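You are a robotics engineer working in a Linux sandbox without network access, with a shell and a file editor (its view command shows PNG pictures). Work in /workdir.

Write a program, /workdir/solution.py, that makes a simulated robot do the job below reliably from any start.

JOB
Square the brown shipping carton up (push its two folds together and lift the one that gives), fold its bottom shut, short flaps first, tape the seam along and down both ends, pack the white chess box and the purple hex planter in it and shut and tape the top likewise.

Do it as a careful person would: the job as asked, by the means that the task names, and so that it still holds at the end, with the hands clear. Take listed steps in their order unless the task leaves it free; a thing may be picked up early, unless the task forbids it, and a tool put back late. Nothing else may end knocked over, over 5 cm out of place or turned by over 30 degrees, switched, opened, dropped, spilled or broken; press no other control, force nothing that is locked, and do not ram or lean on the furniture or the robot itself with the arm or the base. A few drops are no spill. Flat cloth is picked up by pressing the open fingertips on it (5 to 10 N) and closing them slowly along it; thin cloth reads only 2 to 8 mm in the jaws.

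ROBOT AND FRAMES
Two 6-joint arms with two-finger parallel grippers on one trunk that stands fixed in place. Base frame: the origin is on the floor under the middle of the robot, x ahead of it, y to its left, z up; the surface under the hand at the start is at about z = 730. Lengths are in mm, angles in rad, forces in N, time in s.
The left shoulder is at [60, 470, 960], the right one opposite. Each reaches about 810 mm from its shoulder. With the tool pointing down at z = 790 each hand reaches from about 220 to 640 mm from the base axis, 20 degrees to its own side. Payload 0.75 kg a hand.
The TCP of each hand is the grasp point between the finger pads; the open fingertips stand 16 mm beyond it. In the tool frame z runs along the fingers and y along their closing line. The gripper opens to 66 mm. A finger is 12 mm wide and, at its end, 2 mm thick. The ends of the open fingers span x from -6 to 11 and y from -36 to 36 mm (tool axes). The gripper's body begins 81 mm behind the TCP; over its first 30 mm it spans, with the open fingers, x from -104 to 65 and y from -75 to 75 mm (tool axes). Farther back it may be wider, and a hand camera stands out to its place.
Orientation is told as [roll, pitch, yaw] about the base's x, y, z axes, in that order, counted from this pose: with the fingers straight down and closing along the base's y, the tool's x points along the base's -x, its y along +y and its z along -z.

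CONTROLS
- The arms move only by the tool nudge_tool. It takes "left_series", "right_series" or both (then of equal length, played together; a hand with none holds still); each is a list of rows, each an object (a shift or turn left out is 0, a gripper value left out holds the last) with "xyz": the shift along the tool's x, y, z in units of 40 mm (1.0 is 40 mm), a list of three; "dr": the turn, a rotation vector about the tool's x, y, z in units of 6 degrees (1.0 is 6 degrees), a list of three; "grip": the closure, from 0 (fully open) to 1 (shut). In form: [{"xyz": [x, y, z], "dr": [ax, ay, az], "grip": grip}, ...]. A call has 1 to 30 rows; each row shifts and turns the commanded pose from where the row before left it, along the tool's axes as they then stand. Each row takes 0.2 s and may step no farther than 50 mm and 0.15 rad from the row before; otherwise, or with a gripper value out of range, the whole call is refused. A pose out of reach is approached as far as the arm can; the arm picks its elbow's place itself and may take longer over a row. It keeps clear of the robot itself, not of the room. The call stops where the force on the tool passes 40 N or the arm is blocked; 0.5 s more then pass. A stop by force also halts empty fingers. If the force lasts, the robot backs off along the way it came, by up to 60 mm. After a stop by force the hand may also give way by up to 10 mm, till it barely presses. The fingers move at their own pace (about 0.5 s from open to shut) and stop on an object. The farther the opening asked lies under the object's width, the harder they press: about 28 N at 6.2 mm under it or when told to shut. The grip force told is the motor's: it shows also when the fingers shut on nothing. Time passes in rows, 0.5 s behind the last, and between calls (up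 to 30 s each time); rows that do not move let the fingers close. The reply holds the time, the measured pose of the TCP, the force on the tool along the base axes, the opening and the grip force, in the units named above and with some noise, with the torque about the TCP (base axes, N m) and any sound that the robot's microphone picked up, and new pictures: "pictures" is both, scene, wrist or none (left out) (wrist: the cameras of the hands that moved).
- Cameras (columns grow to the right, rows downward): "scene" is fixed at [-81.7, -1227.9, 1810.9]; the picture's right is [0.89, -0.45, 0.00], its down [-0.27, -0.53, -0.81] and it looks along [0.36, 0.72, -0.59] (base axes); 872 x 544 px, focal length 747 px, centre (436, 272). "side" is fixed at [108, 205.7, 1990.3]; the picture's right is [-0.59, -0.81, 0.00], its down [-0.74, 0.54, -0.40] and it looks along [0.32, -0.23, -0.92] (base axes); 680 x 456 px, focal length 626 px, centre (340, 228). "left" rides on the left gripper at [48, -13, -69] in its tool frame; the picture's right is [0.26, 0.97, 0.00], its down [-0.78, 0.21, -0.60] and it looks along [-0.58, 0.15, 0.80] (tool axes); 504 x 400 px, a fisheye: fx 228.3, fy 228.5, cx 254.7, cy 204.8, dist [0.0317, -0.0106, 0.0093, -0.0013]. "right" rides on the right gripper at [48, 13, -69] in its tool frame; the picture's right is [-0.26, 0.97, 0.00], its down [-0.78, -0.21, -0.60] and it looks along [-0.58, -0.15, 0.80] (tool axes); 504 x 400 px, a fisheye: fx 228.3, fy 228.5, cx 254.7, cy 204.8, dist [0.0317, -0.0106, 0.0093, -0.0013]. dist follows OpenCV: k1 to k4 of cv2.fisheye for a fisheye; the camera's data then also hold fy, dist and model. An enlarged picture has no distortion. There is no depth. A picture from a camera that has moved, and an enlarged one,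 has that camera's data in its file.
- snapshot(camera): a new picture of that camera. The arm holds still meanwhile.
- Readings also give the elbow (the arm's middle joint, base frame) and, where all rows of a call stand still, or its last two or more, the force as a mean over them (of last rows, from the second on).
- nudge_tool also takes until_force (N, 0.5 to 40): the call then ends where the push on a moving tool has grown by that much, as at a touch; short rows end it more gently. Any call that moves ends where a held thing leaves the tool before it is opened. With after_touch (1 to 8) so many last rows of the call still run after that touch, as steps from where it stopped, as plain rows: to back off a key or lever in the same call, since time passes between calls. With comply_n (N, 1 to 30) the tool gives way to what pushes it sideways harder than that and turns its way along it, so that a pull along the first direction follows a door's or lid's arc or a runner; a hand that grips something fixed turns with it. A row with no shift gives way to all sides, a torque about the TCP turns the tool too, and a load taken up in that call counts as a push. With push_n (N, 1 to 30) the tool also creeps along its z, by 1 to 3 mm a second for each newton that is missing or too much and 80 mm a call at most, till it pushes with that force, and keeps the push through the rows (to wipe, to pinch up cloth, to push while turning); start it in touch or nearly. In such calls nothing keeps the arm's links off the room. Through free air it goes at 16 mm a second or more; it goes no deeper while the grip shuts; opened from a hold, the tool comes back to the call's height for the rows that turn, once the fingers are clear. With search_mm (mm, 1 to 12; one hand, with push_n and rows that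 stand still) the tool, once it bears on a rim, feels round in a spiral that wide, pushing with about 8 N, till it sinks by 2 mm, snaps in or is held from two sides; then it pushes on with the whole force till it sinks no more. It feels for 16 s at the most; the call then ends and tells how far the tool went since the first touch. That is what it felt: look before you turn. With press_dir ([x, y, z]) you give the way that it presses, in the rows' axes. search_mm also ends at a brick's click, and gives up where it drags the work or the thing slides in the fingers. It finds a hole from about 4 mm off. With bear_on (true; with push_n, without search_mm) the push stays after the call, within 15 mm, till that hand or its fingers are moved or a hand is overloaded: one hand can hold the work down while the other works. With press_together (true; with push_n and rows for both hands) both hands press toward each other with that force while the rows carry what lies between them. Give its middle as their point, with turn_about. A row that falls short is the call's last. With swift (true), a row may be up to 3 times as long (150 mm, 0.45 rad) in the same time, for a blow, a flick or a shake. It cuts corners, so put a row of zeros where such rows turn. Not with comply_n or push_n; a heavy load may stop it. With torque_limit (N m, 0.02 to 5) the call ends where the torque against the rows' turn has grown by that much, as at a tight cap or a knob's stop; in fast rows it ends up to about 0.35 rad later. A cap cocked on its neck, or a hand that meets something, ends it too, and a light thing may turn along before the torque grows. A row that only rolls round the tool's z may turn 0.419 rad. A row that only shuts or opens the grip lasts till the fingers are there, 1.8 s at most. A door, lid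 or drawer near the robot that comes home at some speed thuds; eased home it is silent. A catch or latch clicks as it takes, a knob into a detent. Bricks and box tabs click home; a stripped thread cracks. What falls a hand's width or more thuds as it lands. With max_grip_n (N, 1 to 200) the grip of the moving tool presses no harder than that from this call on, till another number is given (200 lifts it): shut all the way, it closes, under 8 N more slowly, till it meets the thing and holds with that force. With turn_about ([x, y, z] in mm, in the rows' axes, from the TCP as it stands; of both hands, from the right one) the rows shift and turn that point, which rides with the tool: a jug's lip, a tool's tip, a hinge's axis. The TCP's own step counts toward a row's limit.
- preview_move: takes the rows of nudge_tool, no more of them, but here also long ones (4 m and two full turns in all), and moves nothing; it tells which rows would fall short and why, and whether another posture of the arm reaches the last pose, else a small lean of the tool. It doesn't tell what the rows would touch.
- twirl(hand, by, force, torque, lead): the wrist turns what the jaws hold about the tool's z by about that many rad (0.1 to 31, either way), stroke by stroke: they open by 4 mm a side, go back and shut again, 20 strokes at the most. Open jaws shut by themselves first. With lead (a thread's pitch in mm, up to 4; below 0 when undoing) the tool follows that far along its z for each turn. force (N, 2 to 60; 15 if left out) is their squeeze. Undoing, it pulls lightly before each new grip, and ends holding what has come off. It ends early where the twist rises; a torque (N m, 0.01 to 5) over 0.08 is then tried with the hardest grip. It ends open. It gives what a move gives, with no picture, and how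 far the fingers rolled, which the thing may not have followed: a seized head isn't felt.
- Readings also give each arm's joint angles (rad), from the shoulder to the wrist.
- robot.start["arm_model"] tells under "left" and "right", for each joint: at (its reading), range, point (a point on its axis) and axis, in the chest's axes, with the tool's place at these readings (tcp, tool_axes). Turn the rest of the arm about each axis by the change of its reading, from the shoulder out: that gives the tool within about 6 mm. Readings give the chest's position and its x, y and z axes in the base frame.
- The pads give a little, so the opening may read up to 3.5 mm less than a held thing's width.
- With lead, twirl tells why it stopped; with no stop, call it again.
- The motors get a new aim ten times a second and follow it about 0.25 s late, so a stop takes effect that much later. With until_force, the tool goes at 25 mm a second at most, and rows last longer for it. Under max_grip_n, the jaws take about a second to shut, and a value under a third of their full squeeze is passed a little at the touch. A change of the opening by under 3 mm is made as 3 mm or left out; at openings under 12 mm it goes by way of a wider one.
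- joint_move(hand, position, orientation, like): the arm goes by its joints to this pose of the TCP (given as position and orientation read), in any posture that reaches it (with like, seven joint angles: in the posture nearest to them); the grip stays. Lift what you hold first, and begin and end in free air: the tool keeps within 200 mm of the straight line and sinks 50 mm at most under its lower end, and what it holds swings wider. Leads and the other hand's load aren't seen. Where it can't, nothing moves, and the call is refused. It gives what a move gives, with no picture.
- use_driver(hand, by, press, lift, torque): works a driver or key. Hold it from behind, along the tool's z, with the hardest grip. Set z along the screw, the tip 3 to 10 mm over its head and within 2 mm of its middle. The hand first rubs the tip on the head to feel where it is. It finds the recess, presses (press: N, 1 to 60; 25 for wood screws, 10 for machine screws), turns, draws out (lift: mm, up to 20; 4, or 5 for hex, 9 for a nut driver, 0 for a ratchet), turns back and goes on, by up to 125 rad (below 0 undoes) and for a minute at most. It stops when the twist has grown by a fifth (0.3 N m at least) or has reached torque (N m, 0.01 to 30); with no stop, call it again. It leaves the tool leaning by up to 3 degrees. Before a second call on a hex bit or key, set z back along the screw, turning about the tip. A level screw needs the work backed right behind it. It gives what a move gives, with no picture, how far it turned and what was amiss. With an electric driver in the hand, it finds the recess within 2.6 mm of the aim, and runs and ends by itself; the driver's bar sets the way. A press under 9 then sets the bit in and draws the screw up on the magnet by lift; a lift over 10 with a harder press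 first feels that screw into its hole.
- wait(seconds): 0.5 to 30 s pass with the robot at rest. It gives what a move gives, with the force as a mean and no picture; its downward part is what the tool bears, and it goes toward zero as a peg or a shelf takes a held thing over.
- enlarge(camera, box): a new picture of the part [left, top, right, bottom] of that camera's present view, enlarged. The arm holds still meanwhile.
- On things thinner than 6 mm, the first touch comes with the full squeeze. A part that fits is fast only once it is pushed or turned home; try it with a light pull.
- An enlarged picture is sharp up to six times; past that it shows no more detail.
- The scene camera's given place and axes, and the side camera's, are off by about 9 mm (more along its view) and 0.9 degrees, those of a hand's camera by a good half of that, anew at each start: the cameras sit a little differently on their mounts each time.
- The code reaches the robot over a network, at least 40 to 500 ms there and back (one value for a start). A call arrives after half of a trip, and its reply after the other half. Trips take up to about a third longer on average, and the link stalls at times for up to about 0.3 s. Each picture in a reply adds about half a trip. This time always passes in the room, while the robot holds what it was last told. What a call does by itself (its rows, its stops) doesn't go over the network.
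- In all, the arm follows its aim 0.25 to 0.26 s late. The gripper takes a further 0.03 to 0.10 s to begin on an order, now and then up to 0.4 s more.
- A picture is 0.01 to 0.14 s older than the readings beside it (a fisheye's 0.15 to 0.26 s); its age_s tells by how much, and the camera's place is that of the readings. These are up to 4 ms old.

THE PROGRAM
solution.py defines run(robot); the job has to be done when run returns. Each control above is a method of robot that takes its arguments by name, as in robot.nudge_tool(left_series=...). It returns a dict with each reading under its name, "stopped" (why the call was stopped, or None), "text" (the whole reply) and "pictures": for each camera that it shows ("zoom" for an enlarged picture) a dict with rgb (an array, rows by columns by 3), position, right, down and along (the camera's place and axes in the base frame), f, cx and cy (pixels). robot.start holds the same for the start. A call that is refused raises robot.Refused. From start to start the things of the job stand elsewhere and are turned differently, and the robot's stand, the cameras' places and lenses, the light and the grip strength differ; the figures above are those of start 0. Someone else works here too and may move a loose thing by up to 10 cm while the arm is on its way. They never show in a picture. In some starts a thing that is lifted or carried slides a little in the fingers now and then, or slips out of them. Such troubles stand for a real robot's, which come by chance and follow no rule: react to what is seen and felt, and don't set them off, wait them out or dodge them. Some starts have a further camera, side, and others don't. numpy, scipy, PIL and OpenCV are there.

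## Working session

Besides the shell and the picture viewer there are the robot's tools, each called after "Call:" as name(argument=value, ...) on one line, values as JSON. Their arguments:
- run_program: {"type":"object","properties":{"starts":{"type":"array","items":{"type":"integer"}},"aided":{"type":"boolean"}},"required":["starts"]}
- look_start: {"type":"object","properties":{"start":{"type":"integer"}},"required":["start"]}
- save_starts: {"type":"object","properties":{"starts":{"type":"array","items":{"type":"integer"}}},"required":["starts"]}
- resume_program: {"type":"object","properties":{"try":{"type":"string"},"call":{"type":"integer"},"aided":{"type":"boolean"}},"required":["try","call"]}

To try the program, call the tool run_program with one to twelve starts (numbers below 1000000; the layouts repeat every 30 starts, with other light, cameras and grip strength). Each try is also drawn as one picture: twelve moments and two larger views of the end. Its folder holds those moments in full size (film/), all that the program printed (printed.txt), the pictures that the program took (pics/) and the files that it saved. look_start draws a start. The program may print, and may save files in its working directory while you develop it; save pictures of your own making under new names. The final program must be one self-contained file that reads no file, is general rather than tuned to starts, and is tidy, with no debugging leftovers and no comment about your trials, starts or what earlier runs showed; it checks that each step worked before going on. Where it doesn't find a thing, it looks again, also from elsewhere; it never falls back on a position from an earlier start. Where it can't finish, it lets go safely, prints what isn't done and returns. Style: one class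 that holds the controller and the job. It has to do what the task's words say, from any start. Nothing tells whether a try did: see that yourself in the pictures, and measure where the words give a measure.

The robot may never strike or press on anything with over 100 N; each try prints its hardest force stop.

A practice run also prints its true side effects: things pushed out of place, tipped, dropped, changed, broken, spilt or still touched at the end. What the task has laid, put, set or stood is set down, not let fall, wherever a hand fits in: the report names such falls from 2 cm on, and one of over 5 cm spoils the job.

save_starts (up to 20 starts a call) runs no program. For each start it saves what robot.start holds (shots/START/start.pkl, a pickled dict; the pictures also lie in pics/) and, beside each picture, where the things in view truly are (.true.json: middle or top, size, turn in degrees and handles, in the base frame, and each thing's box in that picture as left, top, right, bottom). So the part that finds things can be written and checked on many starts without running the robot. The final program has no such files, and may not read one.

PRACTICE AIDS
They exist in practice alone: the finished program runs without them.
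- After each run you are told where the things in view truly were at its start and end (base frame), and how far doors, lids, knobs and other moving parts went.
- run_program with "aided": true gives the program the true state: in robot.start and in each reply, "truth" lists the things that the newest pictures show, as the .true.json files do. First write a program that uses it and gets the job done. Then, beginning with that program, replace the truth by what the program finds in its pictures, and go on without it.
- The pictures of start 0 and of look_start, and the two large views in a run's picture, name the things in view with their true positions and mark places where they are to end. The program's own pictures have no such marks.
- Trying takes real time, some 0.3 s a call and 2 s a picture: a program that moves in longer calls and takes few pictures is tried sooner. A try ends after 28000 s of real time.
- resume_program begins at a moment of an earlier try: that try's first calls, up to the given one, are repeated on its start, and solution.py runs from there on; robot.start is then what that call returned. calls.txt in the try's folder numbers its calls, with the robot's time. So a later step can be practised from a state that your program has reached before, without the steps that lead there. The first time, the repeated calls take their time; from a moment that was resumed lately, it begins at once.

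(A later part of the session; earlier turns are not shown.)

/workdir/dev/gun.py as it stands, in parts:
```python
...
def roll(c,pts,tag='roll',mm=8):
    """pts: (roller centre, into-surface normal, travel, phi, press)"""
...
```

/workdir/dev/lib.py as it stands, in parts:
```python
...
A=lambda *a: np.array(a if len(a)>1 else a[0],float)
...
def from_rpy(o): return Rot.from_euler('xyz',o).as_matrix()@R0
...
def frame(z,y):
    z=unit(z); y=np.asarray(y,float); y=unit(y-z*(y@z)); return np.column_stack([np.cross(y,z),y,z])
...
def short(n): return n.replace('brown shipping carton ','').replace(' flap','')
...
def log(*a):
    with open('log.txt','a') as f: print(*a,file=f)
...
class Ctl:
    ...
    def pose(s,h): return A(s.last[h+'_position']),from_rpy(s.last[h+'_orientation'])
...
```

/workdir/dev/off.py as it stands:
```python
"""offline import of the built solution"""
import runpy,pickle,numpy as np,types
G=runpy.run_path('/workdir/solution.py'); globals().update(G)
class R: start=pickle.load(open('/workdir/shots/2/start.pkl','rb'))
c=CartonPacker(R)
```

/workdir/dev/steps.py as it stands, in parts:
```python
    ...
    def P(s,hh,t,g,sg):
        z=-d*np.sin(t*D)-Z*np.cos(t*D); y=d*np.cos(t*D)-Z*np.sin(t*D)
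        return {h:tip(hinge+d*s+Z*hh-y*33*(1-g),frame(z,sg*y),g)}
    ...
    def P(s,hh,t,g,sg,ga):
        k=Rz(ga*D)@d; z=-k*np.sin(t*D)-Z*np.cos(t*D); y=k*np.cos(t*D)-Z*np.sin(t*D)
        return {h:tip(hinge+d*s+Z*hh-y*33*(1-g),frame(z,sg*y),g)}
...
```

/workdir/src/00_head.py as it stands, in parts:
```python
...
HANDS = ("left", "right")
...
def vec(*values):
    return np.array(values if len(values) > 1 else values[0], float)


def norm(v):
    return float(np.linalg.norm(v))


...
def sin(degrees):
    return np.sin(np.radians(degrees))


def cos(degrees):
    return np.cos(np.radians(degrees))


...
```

Call:
run_program(starts=[0,2,6,15,20,29], aided=true)

```text
start 0: the program ran to its end; ended at 162 s after 92 calls; force stops 0; side effects: none; picture: runs/064_start0/film.png
truly, at the start (base frame, mm): white chess box middle [529.0, 107.0, 749.0], turned -51.0 degrees; brown shipping carton inside top [405.0, -76.0, 803.0], turned -123.0 degrees; purple hex planter middle [491.0, 216.0, 751.0], turned -12.0 degrees; brown shipping carton back bottom flap middle [294.0, -171.0, 741.0], turned to 0.0 degrees (shut 90.0, open 0.0); brown shipping carton front bottom flap middle [370.0, -53.0, 732.0], turned to 0.0 degrees (shut 90.0, open 0.0); brown shipping carton left bottom flap middle [393.0, -26.0, 738.0], turned to 0.0 degrees (shut 90.0, open 0.0); brown shipping carton back wall middle [366.0, -218.0, 741.0], turned to 178.0 degrees (shut 90.0, open 0.0); brown shipping carton right bottom flap middle [278.0, -202.0, 734.0], turned to -0.0 degrees (shut 90.0, open 0.0); brown shipping carton left wall middle [462.0, -71.0, 738.0], turned to 2.0 degrees (shut 90.0, open 0.0); brown shipping carton right wall middle [347.0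, -247.0, 734.0], turned to 2.0 degrees (shut 90.0, open 0.0); brown shipping carton back top flap middle [439.0, -265.0, 741.0], turned to 0.0 degrees (shut 90.0, open 0.0); brown shipping carton front top flap middle [515.0, -148.0, 732.0], turned to 0.0 degrees (shut 90.0, open 0.0); brown shipping carton left top flap middle [531.0, -116.0, 738.0], turned to 0.0 degrees (shut 90.0, open 0.0); brown shipping carton right top flap middle [416.0, -292.0, 734.0], turned to -0.0 degrees (shut 90.0, open 0.0)
truly, at the end (base frame, mm): white chess box middle [529.0, 107.0, 749.0], turned -51.0 degrees; brown shipping carton inside top [405.0, -76.0, 803.0], turned -123.0 degrees; purple hex planter middle [491.0, 216.0, 751.0], turned -12.0 degrees; brown shipping carton right top flap middle [416.0, -292.0, 734.0], turned to -0.0 degrees (shut 90.0, open 0.0); brown shipping carton right wall middle [347.0, -247.0, 734.0], turned to 2.0 degrees (shut 90.0, open 0.0); brown shipping carton back top flap middle [439.0, -265.0, 741.0], turned to 0.0 degrees (shut 90.0, open 0.0); brown shipping carton back wall middle [366.0, -218.0, 741.0], turned to 178.0 degrees (shut 90.0, open 0.0); brown shipping carton right bottom flap middle [278.0, -202.0, 734.0], turned to -0.0 degrees (shut 90.0, open 0.0); brown shipping carton back bottom flap middle [294.0, -171.0, 741.0], turned to 0.0 degrees (shut 90.0, open 0.0)
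truly, parts that move: brown shipping carton back bottom flap turns from 90 (shut) to 0 (open) degrees: 0 at the start, 0 to 0 on the way, 0 at the end; brown shipping carton front bottom flap turns from 90 (shut) to 0 (open) degrees: 0 at the start, 0 to 0 on the way, 0 at the end; brown shipping carton left bottom flap turns from 90 (shut) to 0 (open) degrees: 0 at the start, 0 to 0 on the way, 0 at the end; brown shipping carton back wall turns from 90 (shut) to 0 (open) degrees: 178 at the start, 178 to 178 on the way, 178 at the end; brown shipping carton right bottom flap turns from 90 (shut) to 0 (open) degrees: -0 at the start, -0 to -0 on the way, -0 at the end; brown shipping carton left wall turns from 90 (shut) to 0 (open) degrees: 2 at the start, 2 to 2 on the way, 2 at the end; brown shipping carton right wall turns from 90 (shut) to 0 (open) degrees: 2 at the start, 2 to 2 on the way, 2 at the end; brown shipping carton back top flap turns from 90 (shut) to 0 (open) degrees: 0 at the start, 0 to 0 on the way, 0 at the end

start 2: the program ran to its end; ended at 187 s after 92 calls; force stops 0; side effects: none; picture: runs/064_start2/film.png
truly, at the start (base frame, mm): brown shipping carton middle [385.0, -88.0, 732.0], turned -100.0 degrees; white chess box middle [536.0, 98.0, 749.0], turned -46.0 degrees; brown shipping carton inside top [341.0, -80.0, 803.0], turned -100.0 degrees; purple hex planter middle [477.0, 228.0, 751.0], turned -63.0 degrees; brown shipping carton back wall middle [361.0, -225.0, 741.0], turned to 178.0 degrees (shut 90.0, open 0.0); brown shipping carton back bottom flap middle [276.0, -211.0, 741.0], turned to 0.0 degrees (shut 90.0, open 0.0); brown shipping carton back top flap middle [447.0, -240.0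, 741.0], turned to 0.0 degrees (shut 90.0, open 0.0); brown shipping carton right bottom flap middle [274.0, -246.0, 734.0], turned to -0.0 degrees (shut 90.0, open 0.0); brown shipping carton left wall middle [391.0, -53.0, 738.0], turned to 2.0 degrees (shut 90.0, open 0.0); brown shipping carton front bottom flap middle [300.0, -73.0, 732.0], turned to 0.0 degrees (shut 90.0, open 0.0); brown shipping carton front top flap middle [470.0, -102.0, 732.0], turned to 0.0 degrees (shut 90.0, open 0.0); brown shipping carton left bottom flap middle [310.0, -39.0, 738.0], turned to 0.0 degrees (shut 90.0, open 0.0); brown shipping carton left top flap middle [472.0, -67.0, 738.0], turned to 0.0 degrees (shut 90.0, open 0.0); carton leaflet middle [779.0, -173.0, 863.0], turned -94.0 degrees
truly, at the end (base frame, mm): white chess box middle [536.0, 98.0, 749.0], turned -46.0 degrees; brown shipping carton inside top [341.0, -80.0, 803.0], turned -100.0 degrees; purple hex planter middle [477.0, 228.0, 751.0], turned -63.0 degrees; brown shipping carton right wall middle [355.0, -260.0, 734.0], turned to 2.0 degrees (shut 90.0, open 0.0); brown shipping carton right bottom flap middle [274.0, -246.0, 734.0], turned to -0.0 degrees (shut 90.0, open 0.0); brown shipping carton back wall middle [361.0, -225.0, 741.0], turned to 178.0 degrees (shut 90.0, open 0.0); brown shipping carton back bottom flap middle [276.0, -211.0, 741.0], turned to 0.0 degrees (shut 90.0, open 0.0); brown shipping carton back top flap middle [447.0, -240.0, 741.0], turned to 0.0 degrees (shut 90.0, open 0.0)
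truly, parts that move: brown shipping carton back wall turns from 90 (shut) to 0 (open) degrees: 178 at the start, 178 to 178 on the way, 178 at the end; brown shipping carton back bottom flap turns from 90 (shut) to 0 (open) degrees: 0 at the start, 0 to 0 on the way, 0 at the end; brown shipping carton back top flap turns from 90 (shut) to 0 (open) degrees: 0 at the start, 0 to 0 on the way, 0 at the end; brown shipping carton right bottom flap turns from 90 (shut) to 0 (open) degrees: -0 at the start, -0 to -0 on the way, -0 at the end; brown shipping carton left wall turns from 90 (shut) to 0 (open) degrees: 2 at the start, 2 to 2 on the way, 2 at the end; brown shipping carton front bottom flap turns from 90 (shut) to 0 (open) degrees: 0 at the start, 0 to 0 on the way, 0 at the end; brown shipping carton front top flap turns from 90 (shut) to 0 (open) degrees: 0 at the start, 0 to 0 on the way, 0 at the end; brown shipping carton left bottom flap turns from 90 (shut) to 0 (open) degrees: 0 at the start, 0 to 0 on the way, 0 at the end

start 6: the program ran to its end; ended at 177 s after 92 calls; force stops 0; side effects: none; picture: runs/064_start6/film.png
truly, at the start (base frame, mm): white chess box middle [484.0, 36.0, 749.0], turned -171.0 degrees; brown shipping carton inside top [392.0, -144.0, 803.0], turned -96.0 degrees; purple hex planter middle [368.0, 166.0, 751.0], turned 110.0 degrees; brown shipping carton back bottom flap middle [336.0, -279.0, 741.0], turned to 0.0 degrees (shut 90.0, open 0.0); brown shipping carton back wall middle [422.0, -287.0, 741.0], turned to 178.0 degrees (shut 90.0, open 0.0); brown shipping carton front bottom flap middle [350.0, -139.0, 732.0], turned to 0.0 degrees (shut 90.0, open 0.0); brown shipping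 carton left bottom flap middle [358.0, -105.0, 738.0], turned to 0.0 degrees (shut 90.0, open 0.0); brown shipping carton right bottom flap middle [336.0, -314.0, 734.0], turned to -0.0 degrees (shut 90.0, open 0.0); brown shipping carton left wall middle [440.0, -113.0, 738.0], turned to 2.0 degrees (shut 90.0, open 0.0); brown shipping carton right wall middle [418.0, -323.0, 734.0], turned to 2.0 degrees (shut 90.0, open 0.0); brown shipping carton back top flap middle [507.0, -296.0, 741.0], turned to 0.0 degrees (shut 90.0, open 0.0); brown shipping carton front top flap middle [522.0, -157.0, 732.0], turned to 0.0 degrees (shut 90.0, open 0.0); brown shipping carton left top flap middle [522.0, -122.0, 738.0], turned to 0.0 degrees (shut 90.0, open 0.0); brown shipping carton right top flap middle [500.0, -331.0, 734.0], turned to -0.0 degrees (shut 90.0, open 0.0)
truly, at the end (base frame, mm): white chess box middle [484.0, 36.0, 749.0], turned -171.0 degrees; brown shipping carton inside top [392.0, -144.0, 803.0], turned -96.0 degrees; purple hex planter middle [368.0, 166.0, 751.0], turned 110.0 degrees; brown shipping carton right bottom flap middle [336.0, -314.0, 734.0], turned to -0.0 degrees (shut 90.0, open 0.0); brown shipping carton back bottom flap middle [336.0, -279.0, 741.0], turned to 0.0 degrees (shut 90.0, open 0.0); brown shipping carton right wall middle [418.0, -323.0, 734.0], turned to 2.0 degrees (shut 90.0, open 0.0); brown shipping carton back wall middle [422.0, -287.0, 741.0], turned to 178.0 degrees (shut 90.0, open 0.0); brown shipping carton right top flap middle [500.0, -331.0, 734.0], turned to -0.0 degrees (shut 90.0, open 0.0); brown shipping carton back top flap middle [507.0, -296.0, 741.0], turned to 0.0 degrees (shut 90.0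, open 0.0)
truly, parts that move: brown shipping carton back bottom flap turns from 90 (shut) to 0 (open) degrees: 0 at the start, 0 to 0 on the way, 0 at the end; brown shipping carton back wall turns from 90 (shut) to 0 (open) degrees: 178 at the start, 178 to 178 on the way, 178 at the end; brown shipping carton front bottom flap turns from 90 (shut) to 0 (open) degrees: 0 at the start, 0 to 0 on the way, 0 at the end; brown shipping carton left bottom flap turns from 90 (shut) to 0 (open) degrees: 0 at the start, 0 to 0 on the way, 0 at the end; brown shipping carton right bottom flap turns from 90 (shut) to 0 (open) degrees: -0 at the start, -0 to -0 on the way, -0 at the end; brown shipping carton left wall turns from 90 (shut) to 0 (open) degrees: 2 at the start, 2 to 2 on the way, 2 at the end; brown shipping carton right wall turns from 90 (shut) to 0 (open) degrees: 2 at the start, 2 to 2 on the way, 2 at the end; brown shipping carton back top flap turns from 90 (shut) to 0 (open) degrees: 0 at the start, 0 to 0 on the way, 0 at the end

start 15: the program ran to its end; ended at 186 s after 89 calls; force stops 0; side effects: none; picture: runs/064_start15/film.png
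truly, at the start (base frame, mm): white chess box middle [287.0, 148.0, 749.0], turned 63.0 degrees; brown shipping carton inside top [403.0, -73.0, 803.0], turned -94.0 degrees; purple hex planter middle [470.0, 86.0, 751.0], turned 25.0 degrees; brown shipping carton back bottom flap middle [353.0, -210.0, 741.0], turned to 0.0 degrees (shut 90.0, open 0.0); brown shipping carton back wall middle [439.0, -216.0, 741.0], turned to 178.0 degrees (shut 90.0, open 0.0); brown shipping carton front bottom flap middle [362.0, -70.0, 732.0], turned to 0.0 degrees (shut 90.0, open 0.0); brown shipping carton back top flap middle [525.0, -221.0, 741.0], turned to 0.0 degrees (shut 90.0, open 0.0); brown shipping carton left bottom flap middle [368.0, -36.0, 738.0], turned to 0.0 degrees (shut 90.0, open 0.0); brown shipping carton left wall middle [450.0, -41.0, 738.0], turned to 2.0 degrees (shut 90.0, open 0.0); brown shipping carton front top flap middle [534.0, -82.0, 732.0], turned to 0.0 degrees (shut 90.0, open 0.0); brown shipping carton left top flap middle [532.0, -46.0, 738.0], turned to 0.0 degrees (shut 90.0, open 0.0)
truly, at the end (base frame, mm): white chess box middle [287.0, 148.0, 749.0], turned 63.0 degrees; brown shipping carton inside top [403.0, -73.0, 803.0], turned -94.0 degrees; purple hex planter middle [470.0, 86.0, 751.0], turned 25.0 degrees; brown shipping carton right bottom flap middle [354.0, -245.0, 734.0], turned to -0.0 degrees (shut 90.0, open 0.0); brown shipping carton back bottom flap middle [353.0, -210.0, 741.0], turned to 0.0 degrees (shut 90.0, open 0.0); brown shipping carton back wall middle [439.0, -216.0, 741.0], turned to 178.0 degrees (shut 90.0, open 0.0)
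truly, parts that move: brown shipping carton back bottom flap turns from 90 (shut) to 0 (open) degrees: 0 at the start, 0 to 0 on the way, 0 at the end; brown shipping carton back wall turns from 90 (shut) to 0 (open) degrees: 178 at the start, 178 to 178 on the way, 178 at the end; brown shipping carton front bottom flap turns from 90 (shut) to 0 (open) degrees: 0 at the start, 0 to 0 on the way, 0 at the end; brown shipping carton back top flap turns from 90 (shut) to 0 (open) degrees: 0 at the start, 0 to 0 on the way, 0 at the end; brown shipping carton left bottom flap turns from 90 (shut) to 0 (open) degrees: 0 at the start, 0 to 0 on the way, 0 at the end; brown shipping carton left wall turns from 90 (shut) to 0 (open) degrees: 2 at the start, 2 to 2 on the way, 2 at the end; brown shipping carton front top flap turns from 90 (shut) to 0 (open) degrees: 0 at the start, 0 to 0 on the way, 0 at the end; brown shipping carton left top flap turns from 90 (shut) to 0 (open) degrees: 0 at the start, 0 to 0 on the way, 0 at the end

start 20: the program ran to its end; ended at 173 s after 91 calls; force stops 0; side effects: none; picture: runs/064_start20/film.png
truly, at the start (base frame, mm): brown shipping carton middle [411.0, -107.0, 732.0], turned -83.0 degrees; white chess box middle [499.0, 151.0, 749.0], turned -10.0 degrees; brown shipping carton inside top [366.0, -112.0, 803.0], turned -83.0 degrees; purple hex planter middle [266.0, 120.0, 751.0], turned 178.0 degrees; brown shipping carton back bottom flap middle [342.0, -256.0, 741.0], turned to 0.0 degrees (shut 90.0, open 0.0); brown shipping carton back wall middle [428.0, -246.0, 741.0], turned to 178.0 degrees (shut 90.0, open 0.0); brown shipping carton right bottom flap middle [350.0,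 -291.0, 734.0], turned to -0.0 degrees (shut 90.0, open 0.0); brown shipping carton front bottom flap middle [325.0, -117.0, 732.0], turned to 0.0 degrees (shut 90.0, open 0.0); brown shipping carton right wall middle [432.0, -281.0, 734.0], turned to 2.0 degrees (shut 90.0, open 0.0); brown shipping carton left bottom flap middle [325.0, -82.0, 738.0], turned to 0.0 degrees (shut 90.0, open 0.0); brown shipping carton left wall middle [406.0, -72.0, 738.0], turned to 2.0 degrees (shut 90.0, open 0.0); brown shipping carton back top flap middle [514.0, -235.0, 741.0], turned to 0.0 degrees (shut 90.0, open 0.0); brown shipping carton right top flap middle [514.0, -270.0, 734.0], turned to -0.0 degrees (shut 90.0, open 0.0); brown shipping carton front top flap middle [496.0, -96.0, 732.0], turned to 0.0 degrees (shut 90.0, open 0.0); brown shipping carton left top flap middle [488.0, -62.0, 738.0], turned to 0.0 degrees (shut 90.0, open 0.0)
truly, at the end (base frame, mm): white chess box middle [499.0, 151.0, 749.0], turned -10.0 degrees; brown shipping carton inside top [366.0, -112.0, 803.0], turned -83.0 degrees; purple hex planter middle [266.0, 120.0, 751.0], turned 178.0 degrees; brown shipping carton right bottom flap middle [350.0, -291.0, 734.0], turned to -0.0 degrees (shut 90.0, open 0.0); brown shipping carton back bottom flap middle [342.0, -256.0, 741.0], turned to 0.0 degrees (shut 90.0, open 0.0); brown shipping carton right wall middle [432.0, -281.0, 734.0], turned to 2.0 degrees (shut 90.0, open 0.0); brown shipping carton back wall middle [428.0, -246.0, 741.0], turned to 178.0 degrees (shut 90.0, open 0.0); brown shipping carton right top flap middle [514.0, -270.0, 734.0], turned to -0.0 degrees (shut 90.0, open 0.0); brown shipping carton back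 top flap middle [514.0, -235.0, 741.0], turned to 0.0 degrees (shut 90.0, open 0.0)
truly, parts that move: brown shipping carton back bottom flap turns from 90 (shut) to 0 (open) degrees: 0 at the start, 0 to 0 on the way, 0 at the end; brown shipping carton back wall turns from 90 (shut) to 0 (open) degrees: 178 at the start, 178 to 178 on the way, 178 at the end; brown shipping carton right bottom flap turns from 90 (shut) to 0 (open) degrees: -0 at the start, -0 to -0 on the way, -0 at the end; brown shipping carton front bottom flap turns from 90 (shut) to 0 (open) degrees: 0 at the start, 0 to 0 on the way, 0 at the end; brown shipping carton right wall turns from 90 (shut) to 0 (open) degrees: 2 at the start, 2 to 2 on the way, 2 at the end; brown shipping carton left bottom flap turns from 90 (shut) to 0 (open) degrees: 0 at the start, 0 to 0 on the way, 0 at the end; brown shipping carton left wall turns from 90 (shut) to 0 (open) degrees: 2 at the start, 2 to 2 on the way, 2 at the end; brown shipping carton back top flap turns from 90 (shut) to 0 (open) degrees: 0 at the start, 0 to 0 on the way, 0 at the end

start 29: the program ran to its end; ended at 168 s after 91 calls; force stops 0; side effects: none; picture: runs/064_start29/film.png
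truly, at the start (base frame, mm): white chess box middle [481.0, 171.0, 749.0], turned 139.0 degrees; brown shipping carton inside top [384.0, -79.0, 803.0], turned -98.0 degrees; purple hex planter middle [409.0, 283.0, 751.0], turned 148.0 degrees; brown shipping carton left bottom flap middle [351.0, -39.0, 738.0], turned to 0.0 degrees (shut 90.0, open 0.0); brown shipping carton front bottom flap middle [342.0, -73.0, 732.0], turned to 0.0 degrees (shut 90.0, open 0.0); brown shipping carton back bottom flap middle [323.0, -212.0, 741.0], turned to 0.0 degrees (shut 90.0, open 0.0); brown shipping carton left wall middle [433.0, -50.0, 738.0], turned to 2.0 degrees (shut 90.0, open 0.0); brown shipping carton right bottom flap middle [322.0, -247.0, 734.0], turned to -0.0 degrees (shut 90.0, open 0.0); brown shipping carton back wall middle [409.0, -223.0, 741.0], turned to 178.0 degrees (shut 90.0, open 0.0); brown shipping carton right wall middle [404.0, -258.0, 734.0], turned to 2.0 degrees (shut 90.0, open 0.0); brown shipping carton left top flap middle [514.0, -61.0, 738.0], turned to 0.0 degrees (shut 90.0, open 0.0); brown shipping carton front top flap middle [513.0, -97.0, 732.0], turned to 0.0 degrees (shut 90.0, open 0.0); brown shipping carton back top flap middle [494.0, -235.0, 741.0], turned to 0.0 degrees (shut 90.0, open 0.0); brown shipping carton right top flap middle [486.0, -270.0, 734.0], turned to -0.0 degrees (shut 90.0, open 0.0)
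truly, at the end (base frame, mm): white chess box middle [481.0, 171.0, 749.0], turned 139.0 degrees; brown shipping carton inside top [384.0, -79.0, 803.0], turned -98.0 degrees; purple hex planter middle [409.0, 283.0, 751.0], turned 148.0 degrees; brown shipping carton right bottom flap middle [322.0, -247.0, 734.0], turned to -0.0 degrees (shut 90.0, open 0.0); brown shipping carton right wall middle [404.0, -258.0, 734.0], turned to 2.0 degrees (shut 90.0, open 0.0); brown shipping carton back bottom flap middle [323.0, -212.0, 741.0], turned to 0.0 degrees (shut 90.0, open 0.0); brown shipping carton back wall middle [409.0, -223.0, 741.0], turned to 178.0 degrees (shut 90.0, open 0.0); brown shipping carton right top flap middle [486.0, -270.0, 734.0], turned to -0.0 degrees (shut 90.0, open 0.0); blue tape gun middle [596.0, -486.0, 759.0], turned 4.0 degrees; brown shipping carton back top flap middle [494.0, -235.0, 741.0], turned to 0.0 degrees (shut 90.0, open 0.0)
truly, parts that move: brown shipping carton left bottom flap turns from 90 (shut) to 0 (open) degrees: 0 at the start, 0 to 0 on the way, 0 at the end; brown shipping carton front bottom flap turns from 90 (shut) to 0 (open) degrees: 0 at the start, 0 to 0 on the way, 0 at the end; brown shipping carton back bottom flap turns from 90 (shut) to 0 (open) degrees: 0 at the start, 0 to 0 on the way, 0 at the end; brown shipping carton left wall turns from 90 (shut) to 0 (open) degrees: 2 at the start, 2 to 2 on the way, 2 at the end; brown shipping carton right bottom flap turns from 90 (shut) to 0 (open) degrees: -0 at the start, -0 to -0 on the way, -0 at the end; brown shipping carton back wall turns from 90 (shut) to 0 (open) degrees: 178 at the start, 178 to 178 on the way, 178 at the end; brown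 shipping carton right wall turns from 90 (shut) to 0 (open) degrees: 2 at the start, 2 to 2 on the way, 2 at the end; brown shipping carton left top flap turns from 90 (shut) to 0 (open) degrees: 0 at the start, 0 to 0 on the way, 0 at the end
```

```bash
cd /workdir; for d in runs/064*; do tail -3 $d/log.txt | cut -c1-200; ls $d/pics | wc -l; done; ls runs/064_start0/pics | head -8; python3 tools/mont.py 064_start6 -c 6 -w 250 -r 0 200
```

```text
[92 t=161.6] end (real 103)
88
[89 t=185.6] end (real 110)
88
[92 t=186.7] end (real 112)
88
[91 t=173.0] end (real 104)
88
[91 t=167.9] end (real 104)
88
[92 t=176.8] end (real 107)
88
000_left.json
000_left.png
000_right.json
000_right.png
000_scene.json
000_scene.png
000_side.json
000_side.png
/workdir/runs/064_start6 44 (1500, 1584)
```

View /workdir/view/a.png

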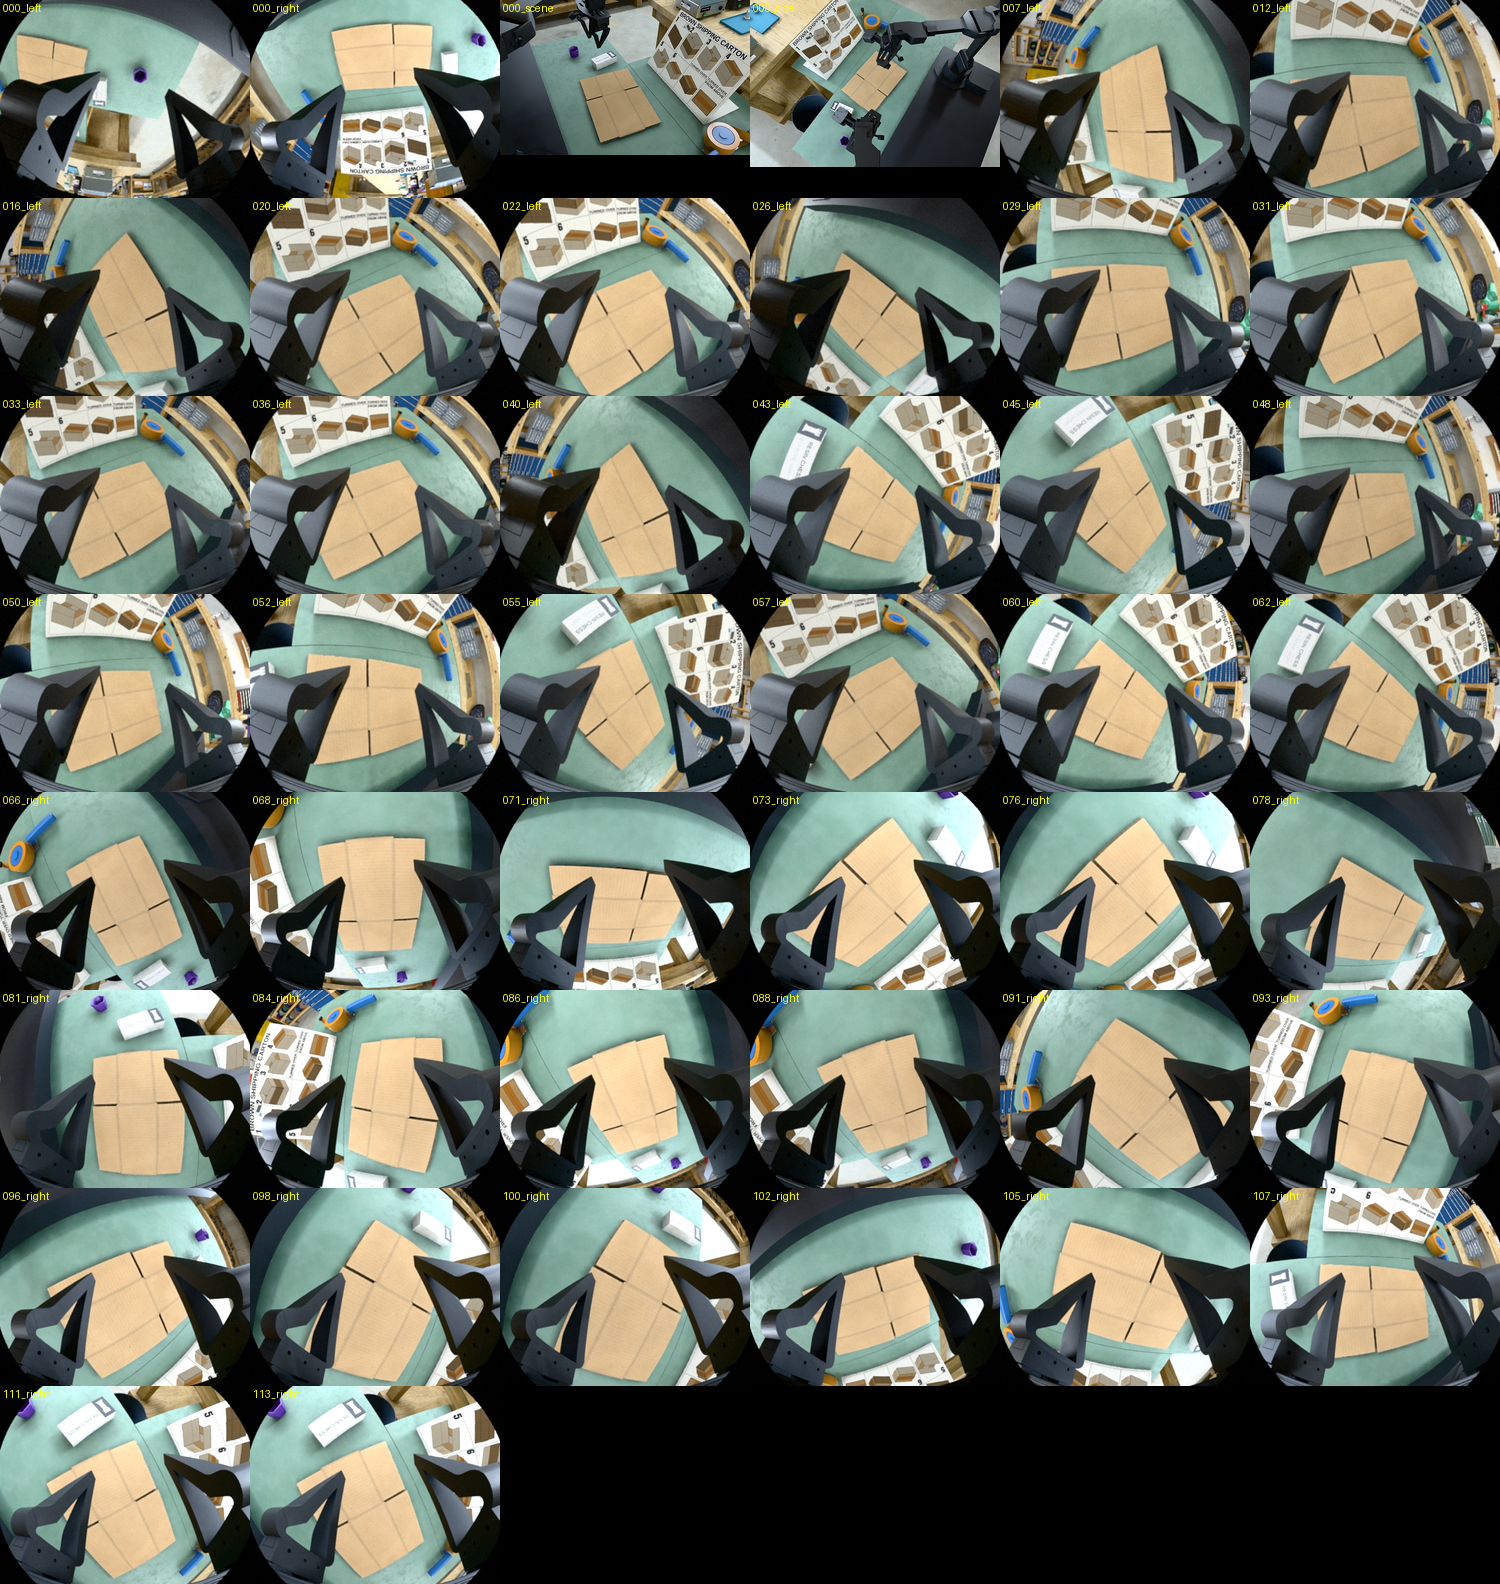

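```bash
cd /workdir
ls runs/064_start6/pics | sed -n '9,14p'; python3 - <<'E'
from PIL import Image
import glob
fs=sorted(glob.glob('/workdir/runs/064_start6/pics/*right.png'))
W=Image.new('RGB',(1512,600))
W.paste(Image.open(fs[3]).resize((756,600),Image.BICUBIC),(0,0)); W.paste(Image.open(fs[8]).resize((756,600),Image.BICUBIC),(756,0)); W.save('/workdir/view/b.png')
E
```

```text
007_left.json
007_left.png
012_left.json
012_left.png
016_left.json
016_left.png
```

View /workdir/view/b.png

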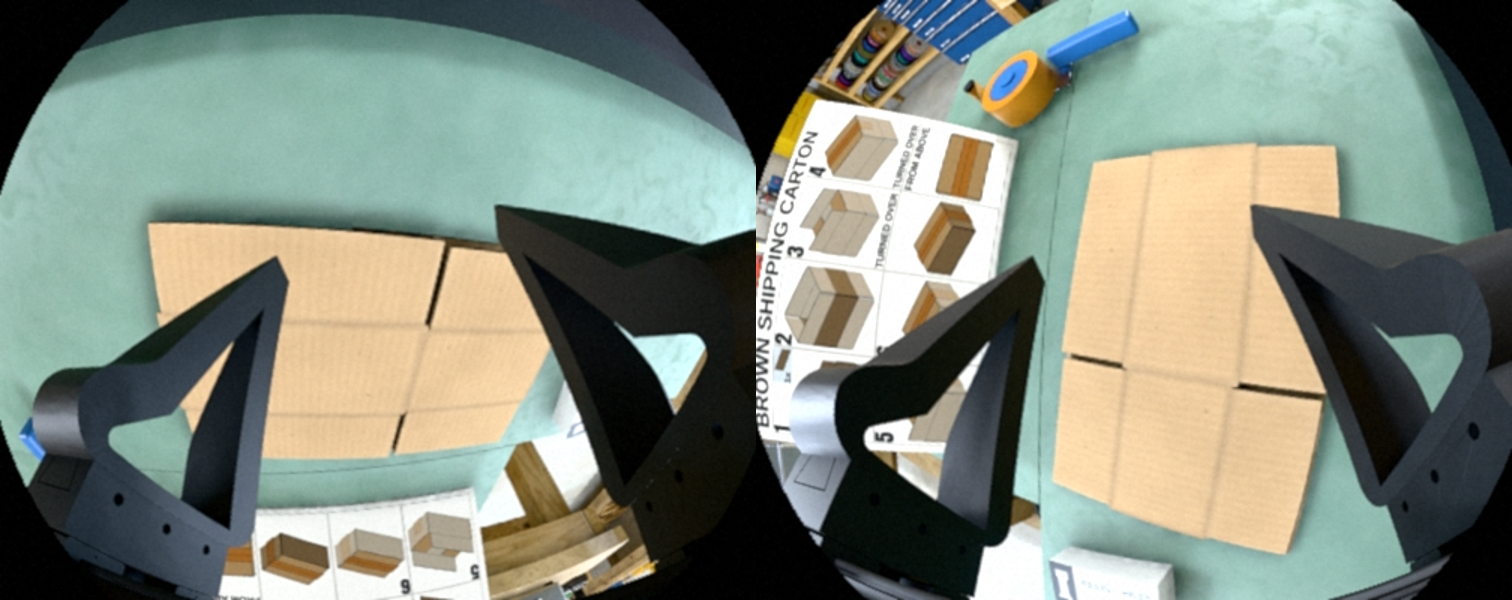

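```bash
cd /workdir; cat > src/20_see.py <<'E'
    # ------------------------------------------------------------------ the cameras

    # Corners of a finger in the tool's axes, for the finger on the +y side when it is shut.
    FINGER = vec((-6, 0, 16), (11, 0, 16), (-6, 2, 16), (11, 2, 16), (-34, 0, -58), (31, 0, -58), (-28, 32, -58),
                 (24, 32, -58), (-20, 40, -70), (20, 40, -70))

    @staticmethod
    def project(view, points):
        """Pixels of points in the base frame."""
        d = (points - view.position) @ view.axes
        radius = np.hypot(d[..., 0], d[..., 1]) + 1e-9
        angle = np.arctan2(radius, d[..., 2])
        return view.centre + view.focal * d[..., :2] * (np.interp(angle, *view.lens) / radius)[..., None]

    @staticmethod
    def rays(view, pixels):
        """Unit directions, in the base frame, that these pixels look along."""
        d = (pixels - view.centre) / view.focal
        radius = np.hypot(d[..., 0], d[..., 1]) + 1e-9
        angle = np.interp(radius, *view.lens[::-1])
        return np.concatenate([d * (np.sin(angle) / radius)[..., None], np.cos(angle)[..., None]], -1) @ view.axes.T

    @staticmethod
    def pick(image, pixels):
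        """Values of an image between its pixels."""
        flat = pixels.reshape(-1, 2).astype(np.float32)
        padded = np.resize(flat, (-(-len(flat) // 256), 256, 2))
        values = cv2.remap(image, padded, None, cv2.INTER_LINEAR, borderMode=cv2.BORDER_CONSTANT)
        return values.reshape(-1, *image.shape[2:])[:len(flat)].reshape(*pixels.shape[:-1], *image.shape[2:])

    def develop(self, hand, picture, pose, width):
        """A hand's picture with its camera's data and the maps that the searches work on."""
        angles = np.linspace(0, 1.9, 400)
        lens = (angles, angles * (1 + sum(k * angles ** (2 * i + 2) for i, k in enumerate(picture["dist"]))))
        axes = Rotation.from_matrix(np.column_stack([picture[k] for k in ("right", "down", "along")])).as_matrix()
        view = SimpleNamespace(hand=hand, position=vec(picture["position"]), axes=axes, lens=lens, pose=pose,
                               focal=vec(picture["f"], picture["fy"]), centre=vec(picture["cx"], picture["cy"]))
        view.rgb = cv2.GaussianBlur(np.asarray(picture["rgb"], np.float32), (0, 0), 0.7)
        view.light = np.log(view.rgb.mean(2) + 12)
        soft = cv2.GaussianBlur(view.rgb, (0, 0), 0.7) + 10
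        view.warm = (2 * soft[..., 0] - soft[..., 1] - soft[..., 2]) / soft.sum(2)
        rows, columns = view.light.shape
        grid = np.stack(np.meshgrid(np.arange(columns), np.arange(rows)), -1)
        hidden = np.uint8(np.linalg.norm((grid - view.centre) / view.focal, axis=-1) > 1.1)
        for side in (1, -1):
            corners = pose[0] + ((self.FINGER + Y * width / 2) * vec(1, side, 1)) @ pose[1].T
            lines = np.linspace(corners[:, None] + 0 * corners[None], corners[None] + 0 * corners[:, None], 9)
            for outline in self.project(view, lines).transpose(1, 2, 0, 3):
                for a, b in zip(outline, np.roll(outline, 1, 0)):
                    cv2.fillPoly(hidden, [np.int32(np.concatenate([a, b[::-1]]))], 1)
        view.clear = np.float32(cv2.dilate(hidden, np.ones((3, 3), np.uint8)) == 0)
        return view

E
cat > dev/data.py <<'E'
import json,glob,pickle,numpy as np
from PIL import Image
import lib as L
def load(run):
    d=glob.glob(f'/workdir/runs/{run}*')[0]; S=[json.loads(l) for l in open(d+'/shots.txt')]; out=[]
    for h in ('left','right'):
        fs=sorted(glob.glob(f'{d}/pics/*_{h}.png'),key=lambda f:int(f.split('/')[-1].split('_')[0])); ss=[s for s in S if h in s['cams']]
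        for f,s in zip(fs[::-1],ss[::-1]):
            p=json.load(open(f[:-4]+'.json')); p['rgb']=np.array(Image.open(f).convert('RGB')); P=s['pose'][h]
            out.append(dict(hand=h,pic=p,pose=(L.A(P[0]),L.from_rpy(P[1])),width=P[2],truth={L.short(t['name']):t for t in s['truth'] or []},n=s['n'],file=f,shot=s))
    return sorted(out,key=lambda x:x['n'])
def sheet(ims,cols=3,out='/workdir/view/a.png',w=None):
    ims=[Image.fromarray(np.uint8(np.clip(i,0,255))) for i in ims]
    if w: ims=[i.resize((w,i.height*w//i.width),Image.LANCZOS) for i in ims]
    a,b=max(i.width for i in ims),max(i.height for i in ims); W=Image.new('RGB',(a*min(cols,len(ims)),b*(-(-len(ims)//cols))))
    for k,i in enumerate(ims): W.paste(i,(k%cols*a,k//cols*b))
    W.save(out)
E
tools/build tests/t.py; python3 - <<'E'
exec(open('/workdir/dev/off.py').read())
from data import *
ims=[]
for run in ('064_start0','064_start6','064_start20'):
    Dd=load(run)
    for h in HANDS:
        ds=[d for d in Dd if d['hand']==h]; v=c.develop(h,ds[0]['pic'],ds[0]['pose'],ds[0]['width'])
        im=np.mean([d['pic']['rgb'] for d in ds],0).astype(np.uint8); cs,_=cv2.findContours(np.uint8(v.clear),cv2.RETR_LIST,cv2.CHAIN_APPROX_NONE); cv2.drawContours(im,cs,-1,(255,0,0),1); ims.append(im)
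        p,R=ds[0]['pose']; print(h,R.T@(v.position-p),v.focal,v.centre,ds[0]['pic']['dist'],im.shape)
sheet(ims[::2]+ims[1::2])
E
```

```text
391 solution.py
left [ 48.47 -12.21 -69.31] [228.3 228.5] [254.7 204.8] [0.0317, -0.0106, 0.0093, -0.0013] (400, 504, 3)
right [ 48.53  12.84 -68.85] [228.3 228.5] [254.7 204.8] [0.0317, -0.0106, 0.0093, -0.0013] (400, 504, 3)
left [ 47.59 -13.79 -69.42] [228.3 228.5] [254.7 204.8] [0.0317, -0.0106, 0.0093, -0.0013] (400, 504, 3)
right [ 47.1   13.24 -69.91] [228.3 228.5] [254.7 204.8] [0.0317, -0.0106, 0.0093, -0.0013] (400, 504, 3)
left [ 47.95 -13.23 -69.51] [228.3 228.5] [254.7 204.8] [0.0317, -0.0106, 0.0093, -0.0013] (400, 504, 3)
right [ 47.66  11.8  -69.63] [228.3 228.5] [254.7 204.8] [0.0317, -0.0106, 0.0093, -0.0013] (400, 504, 3)
```

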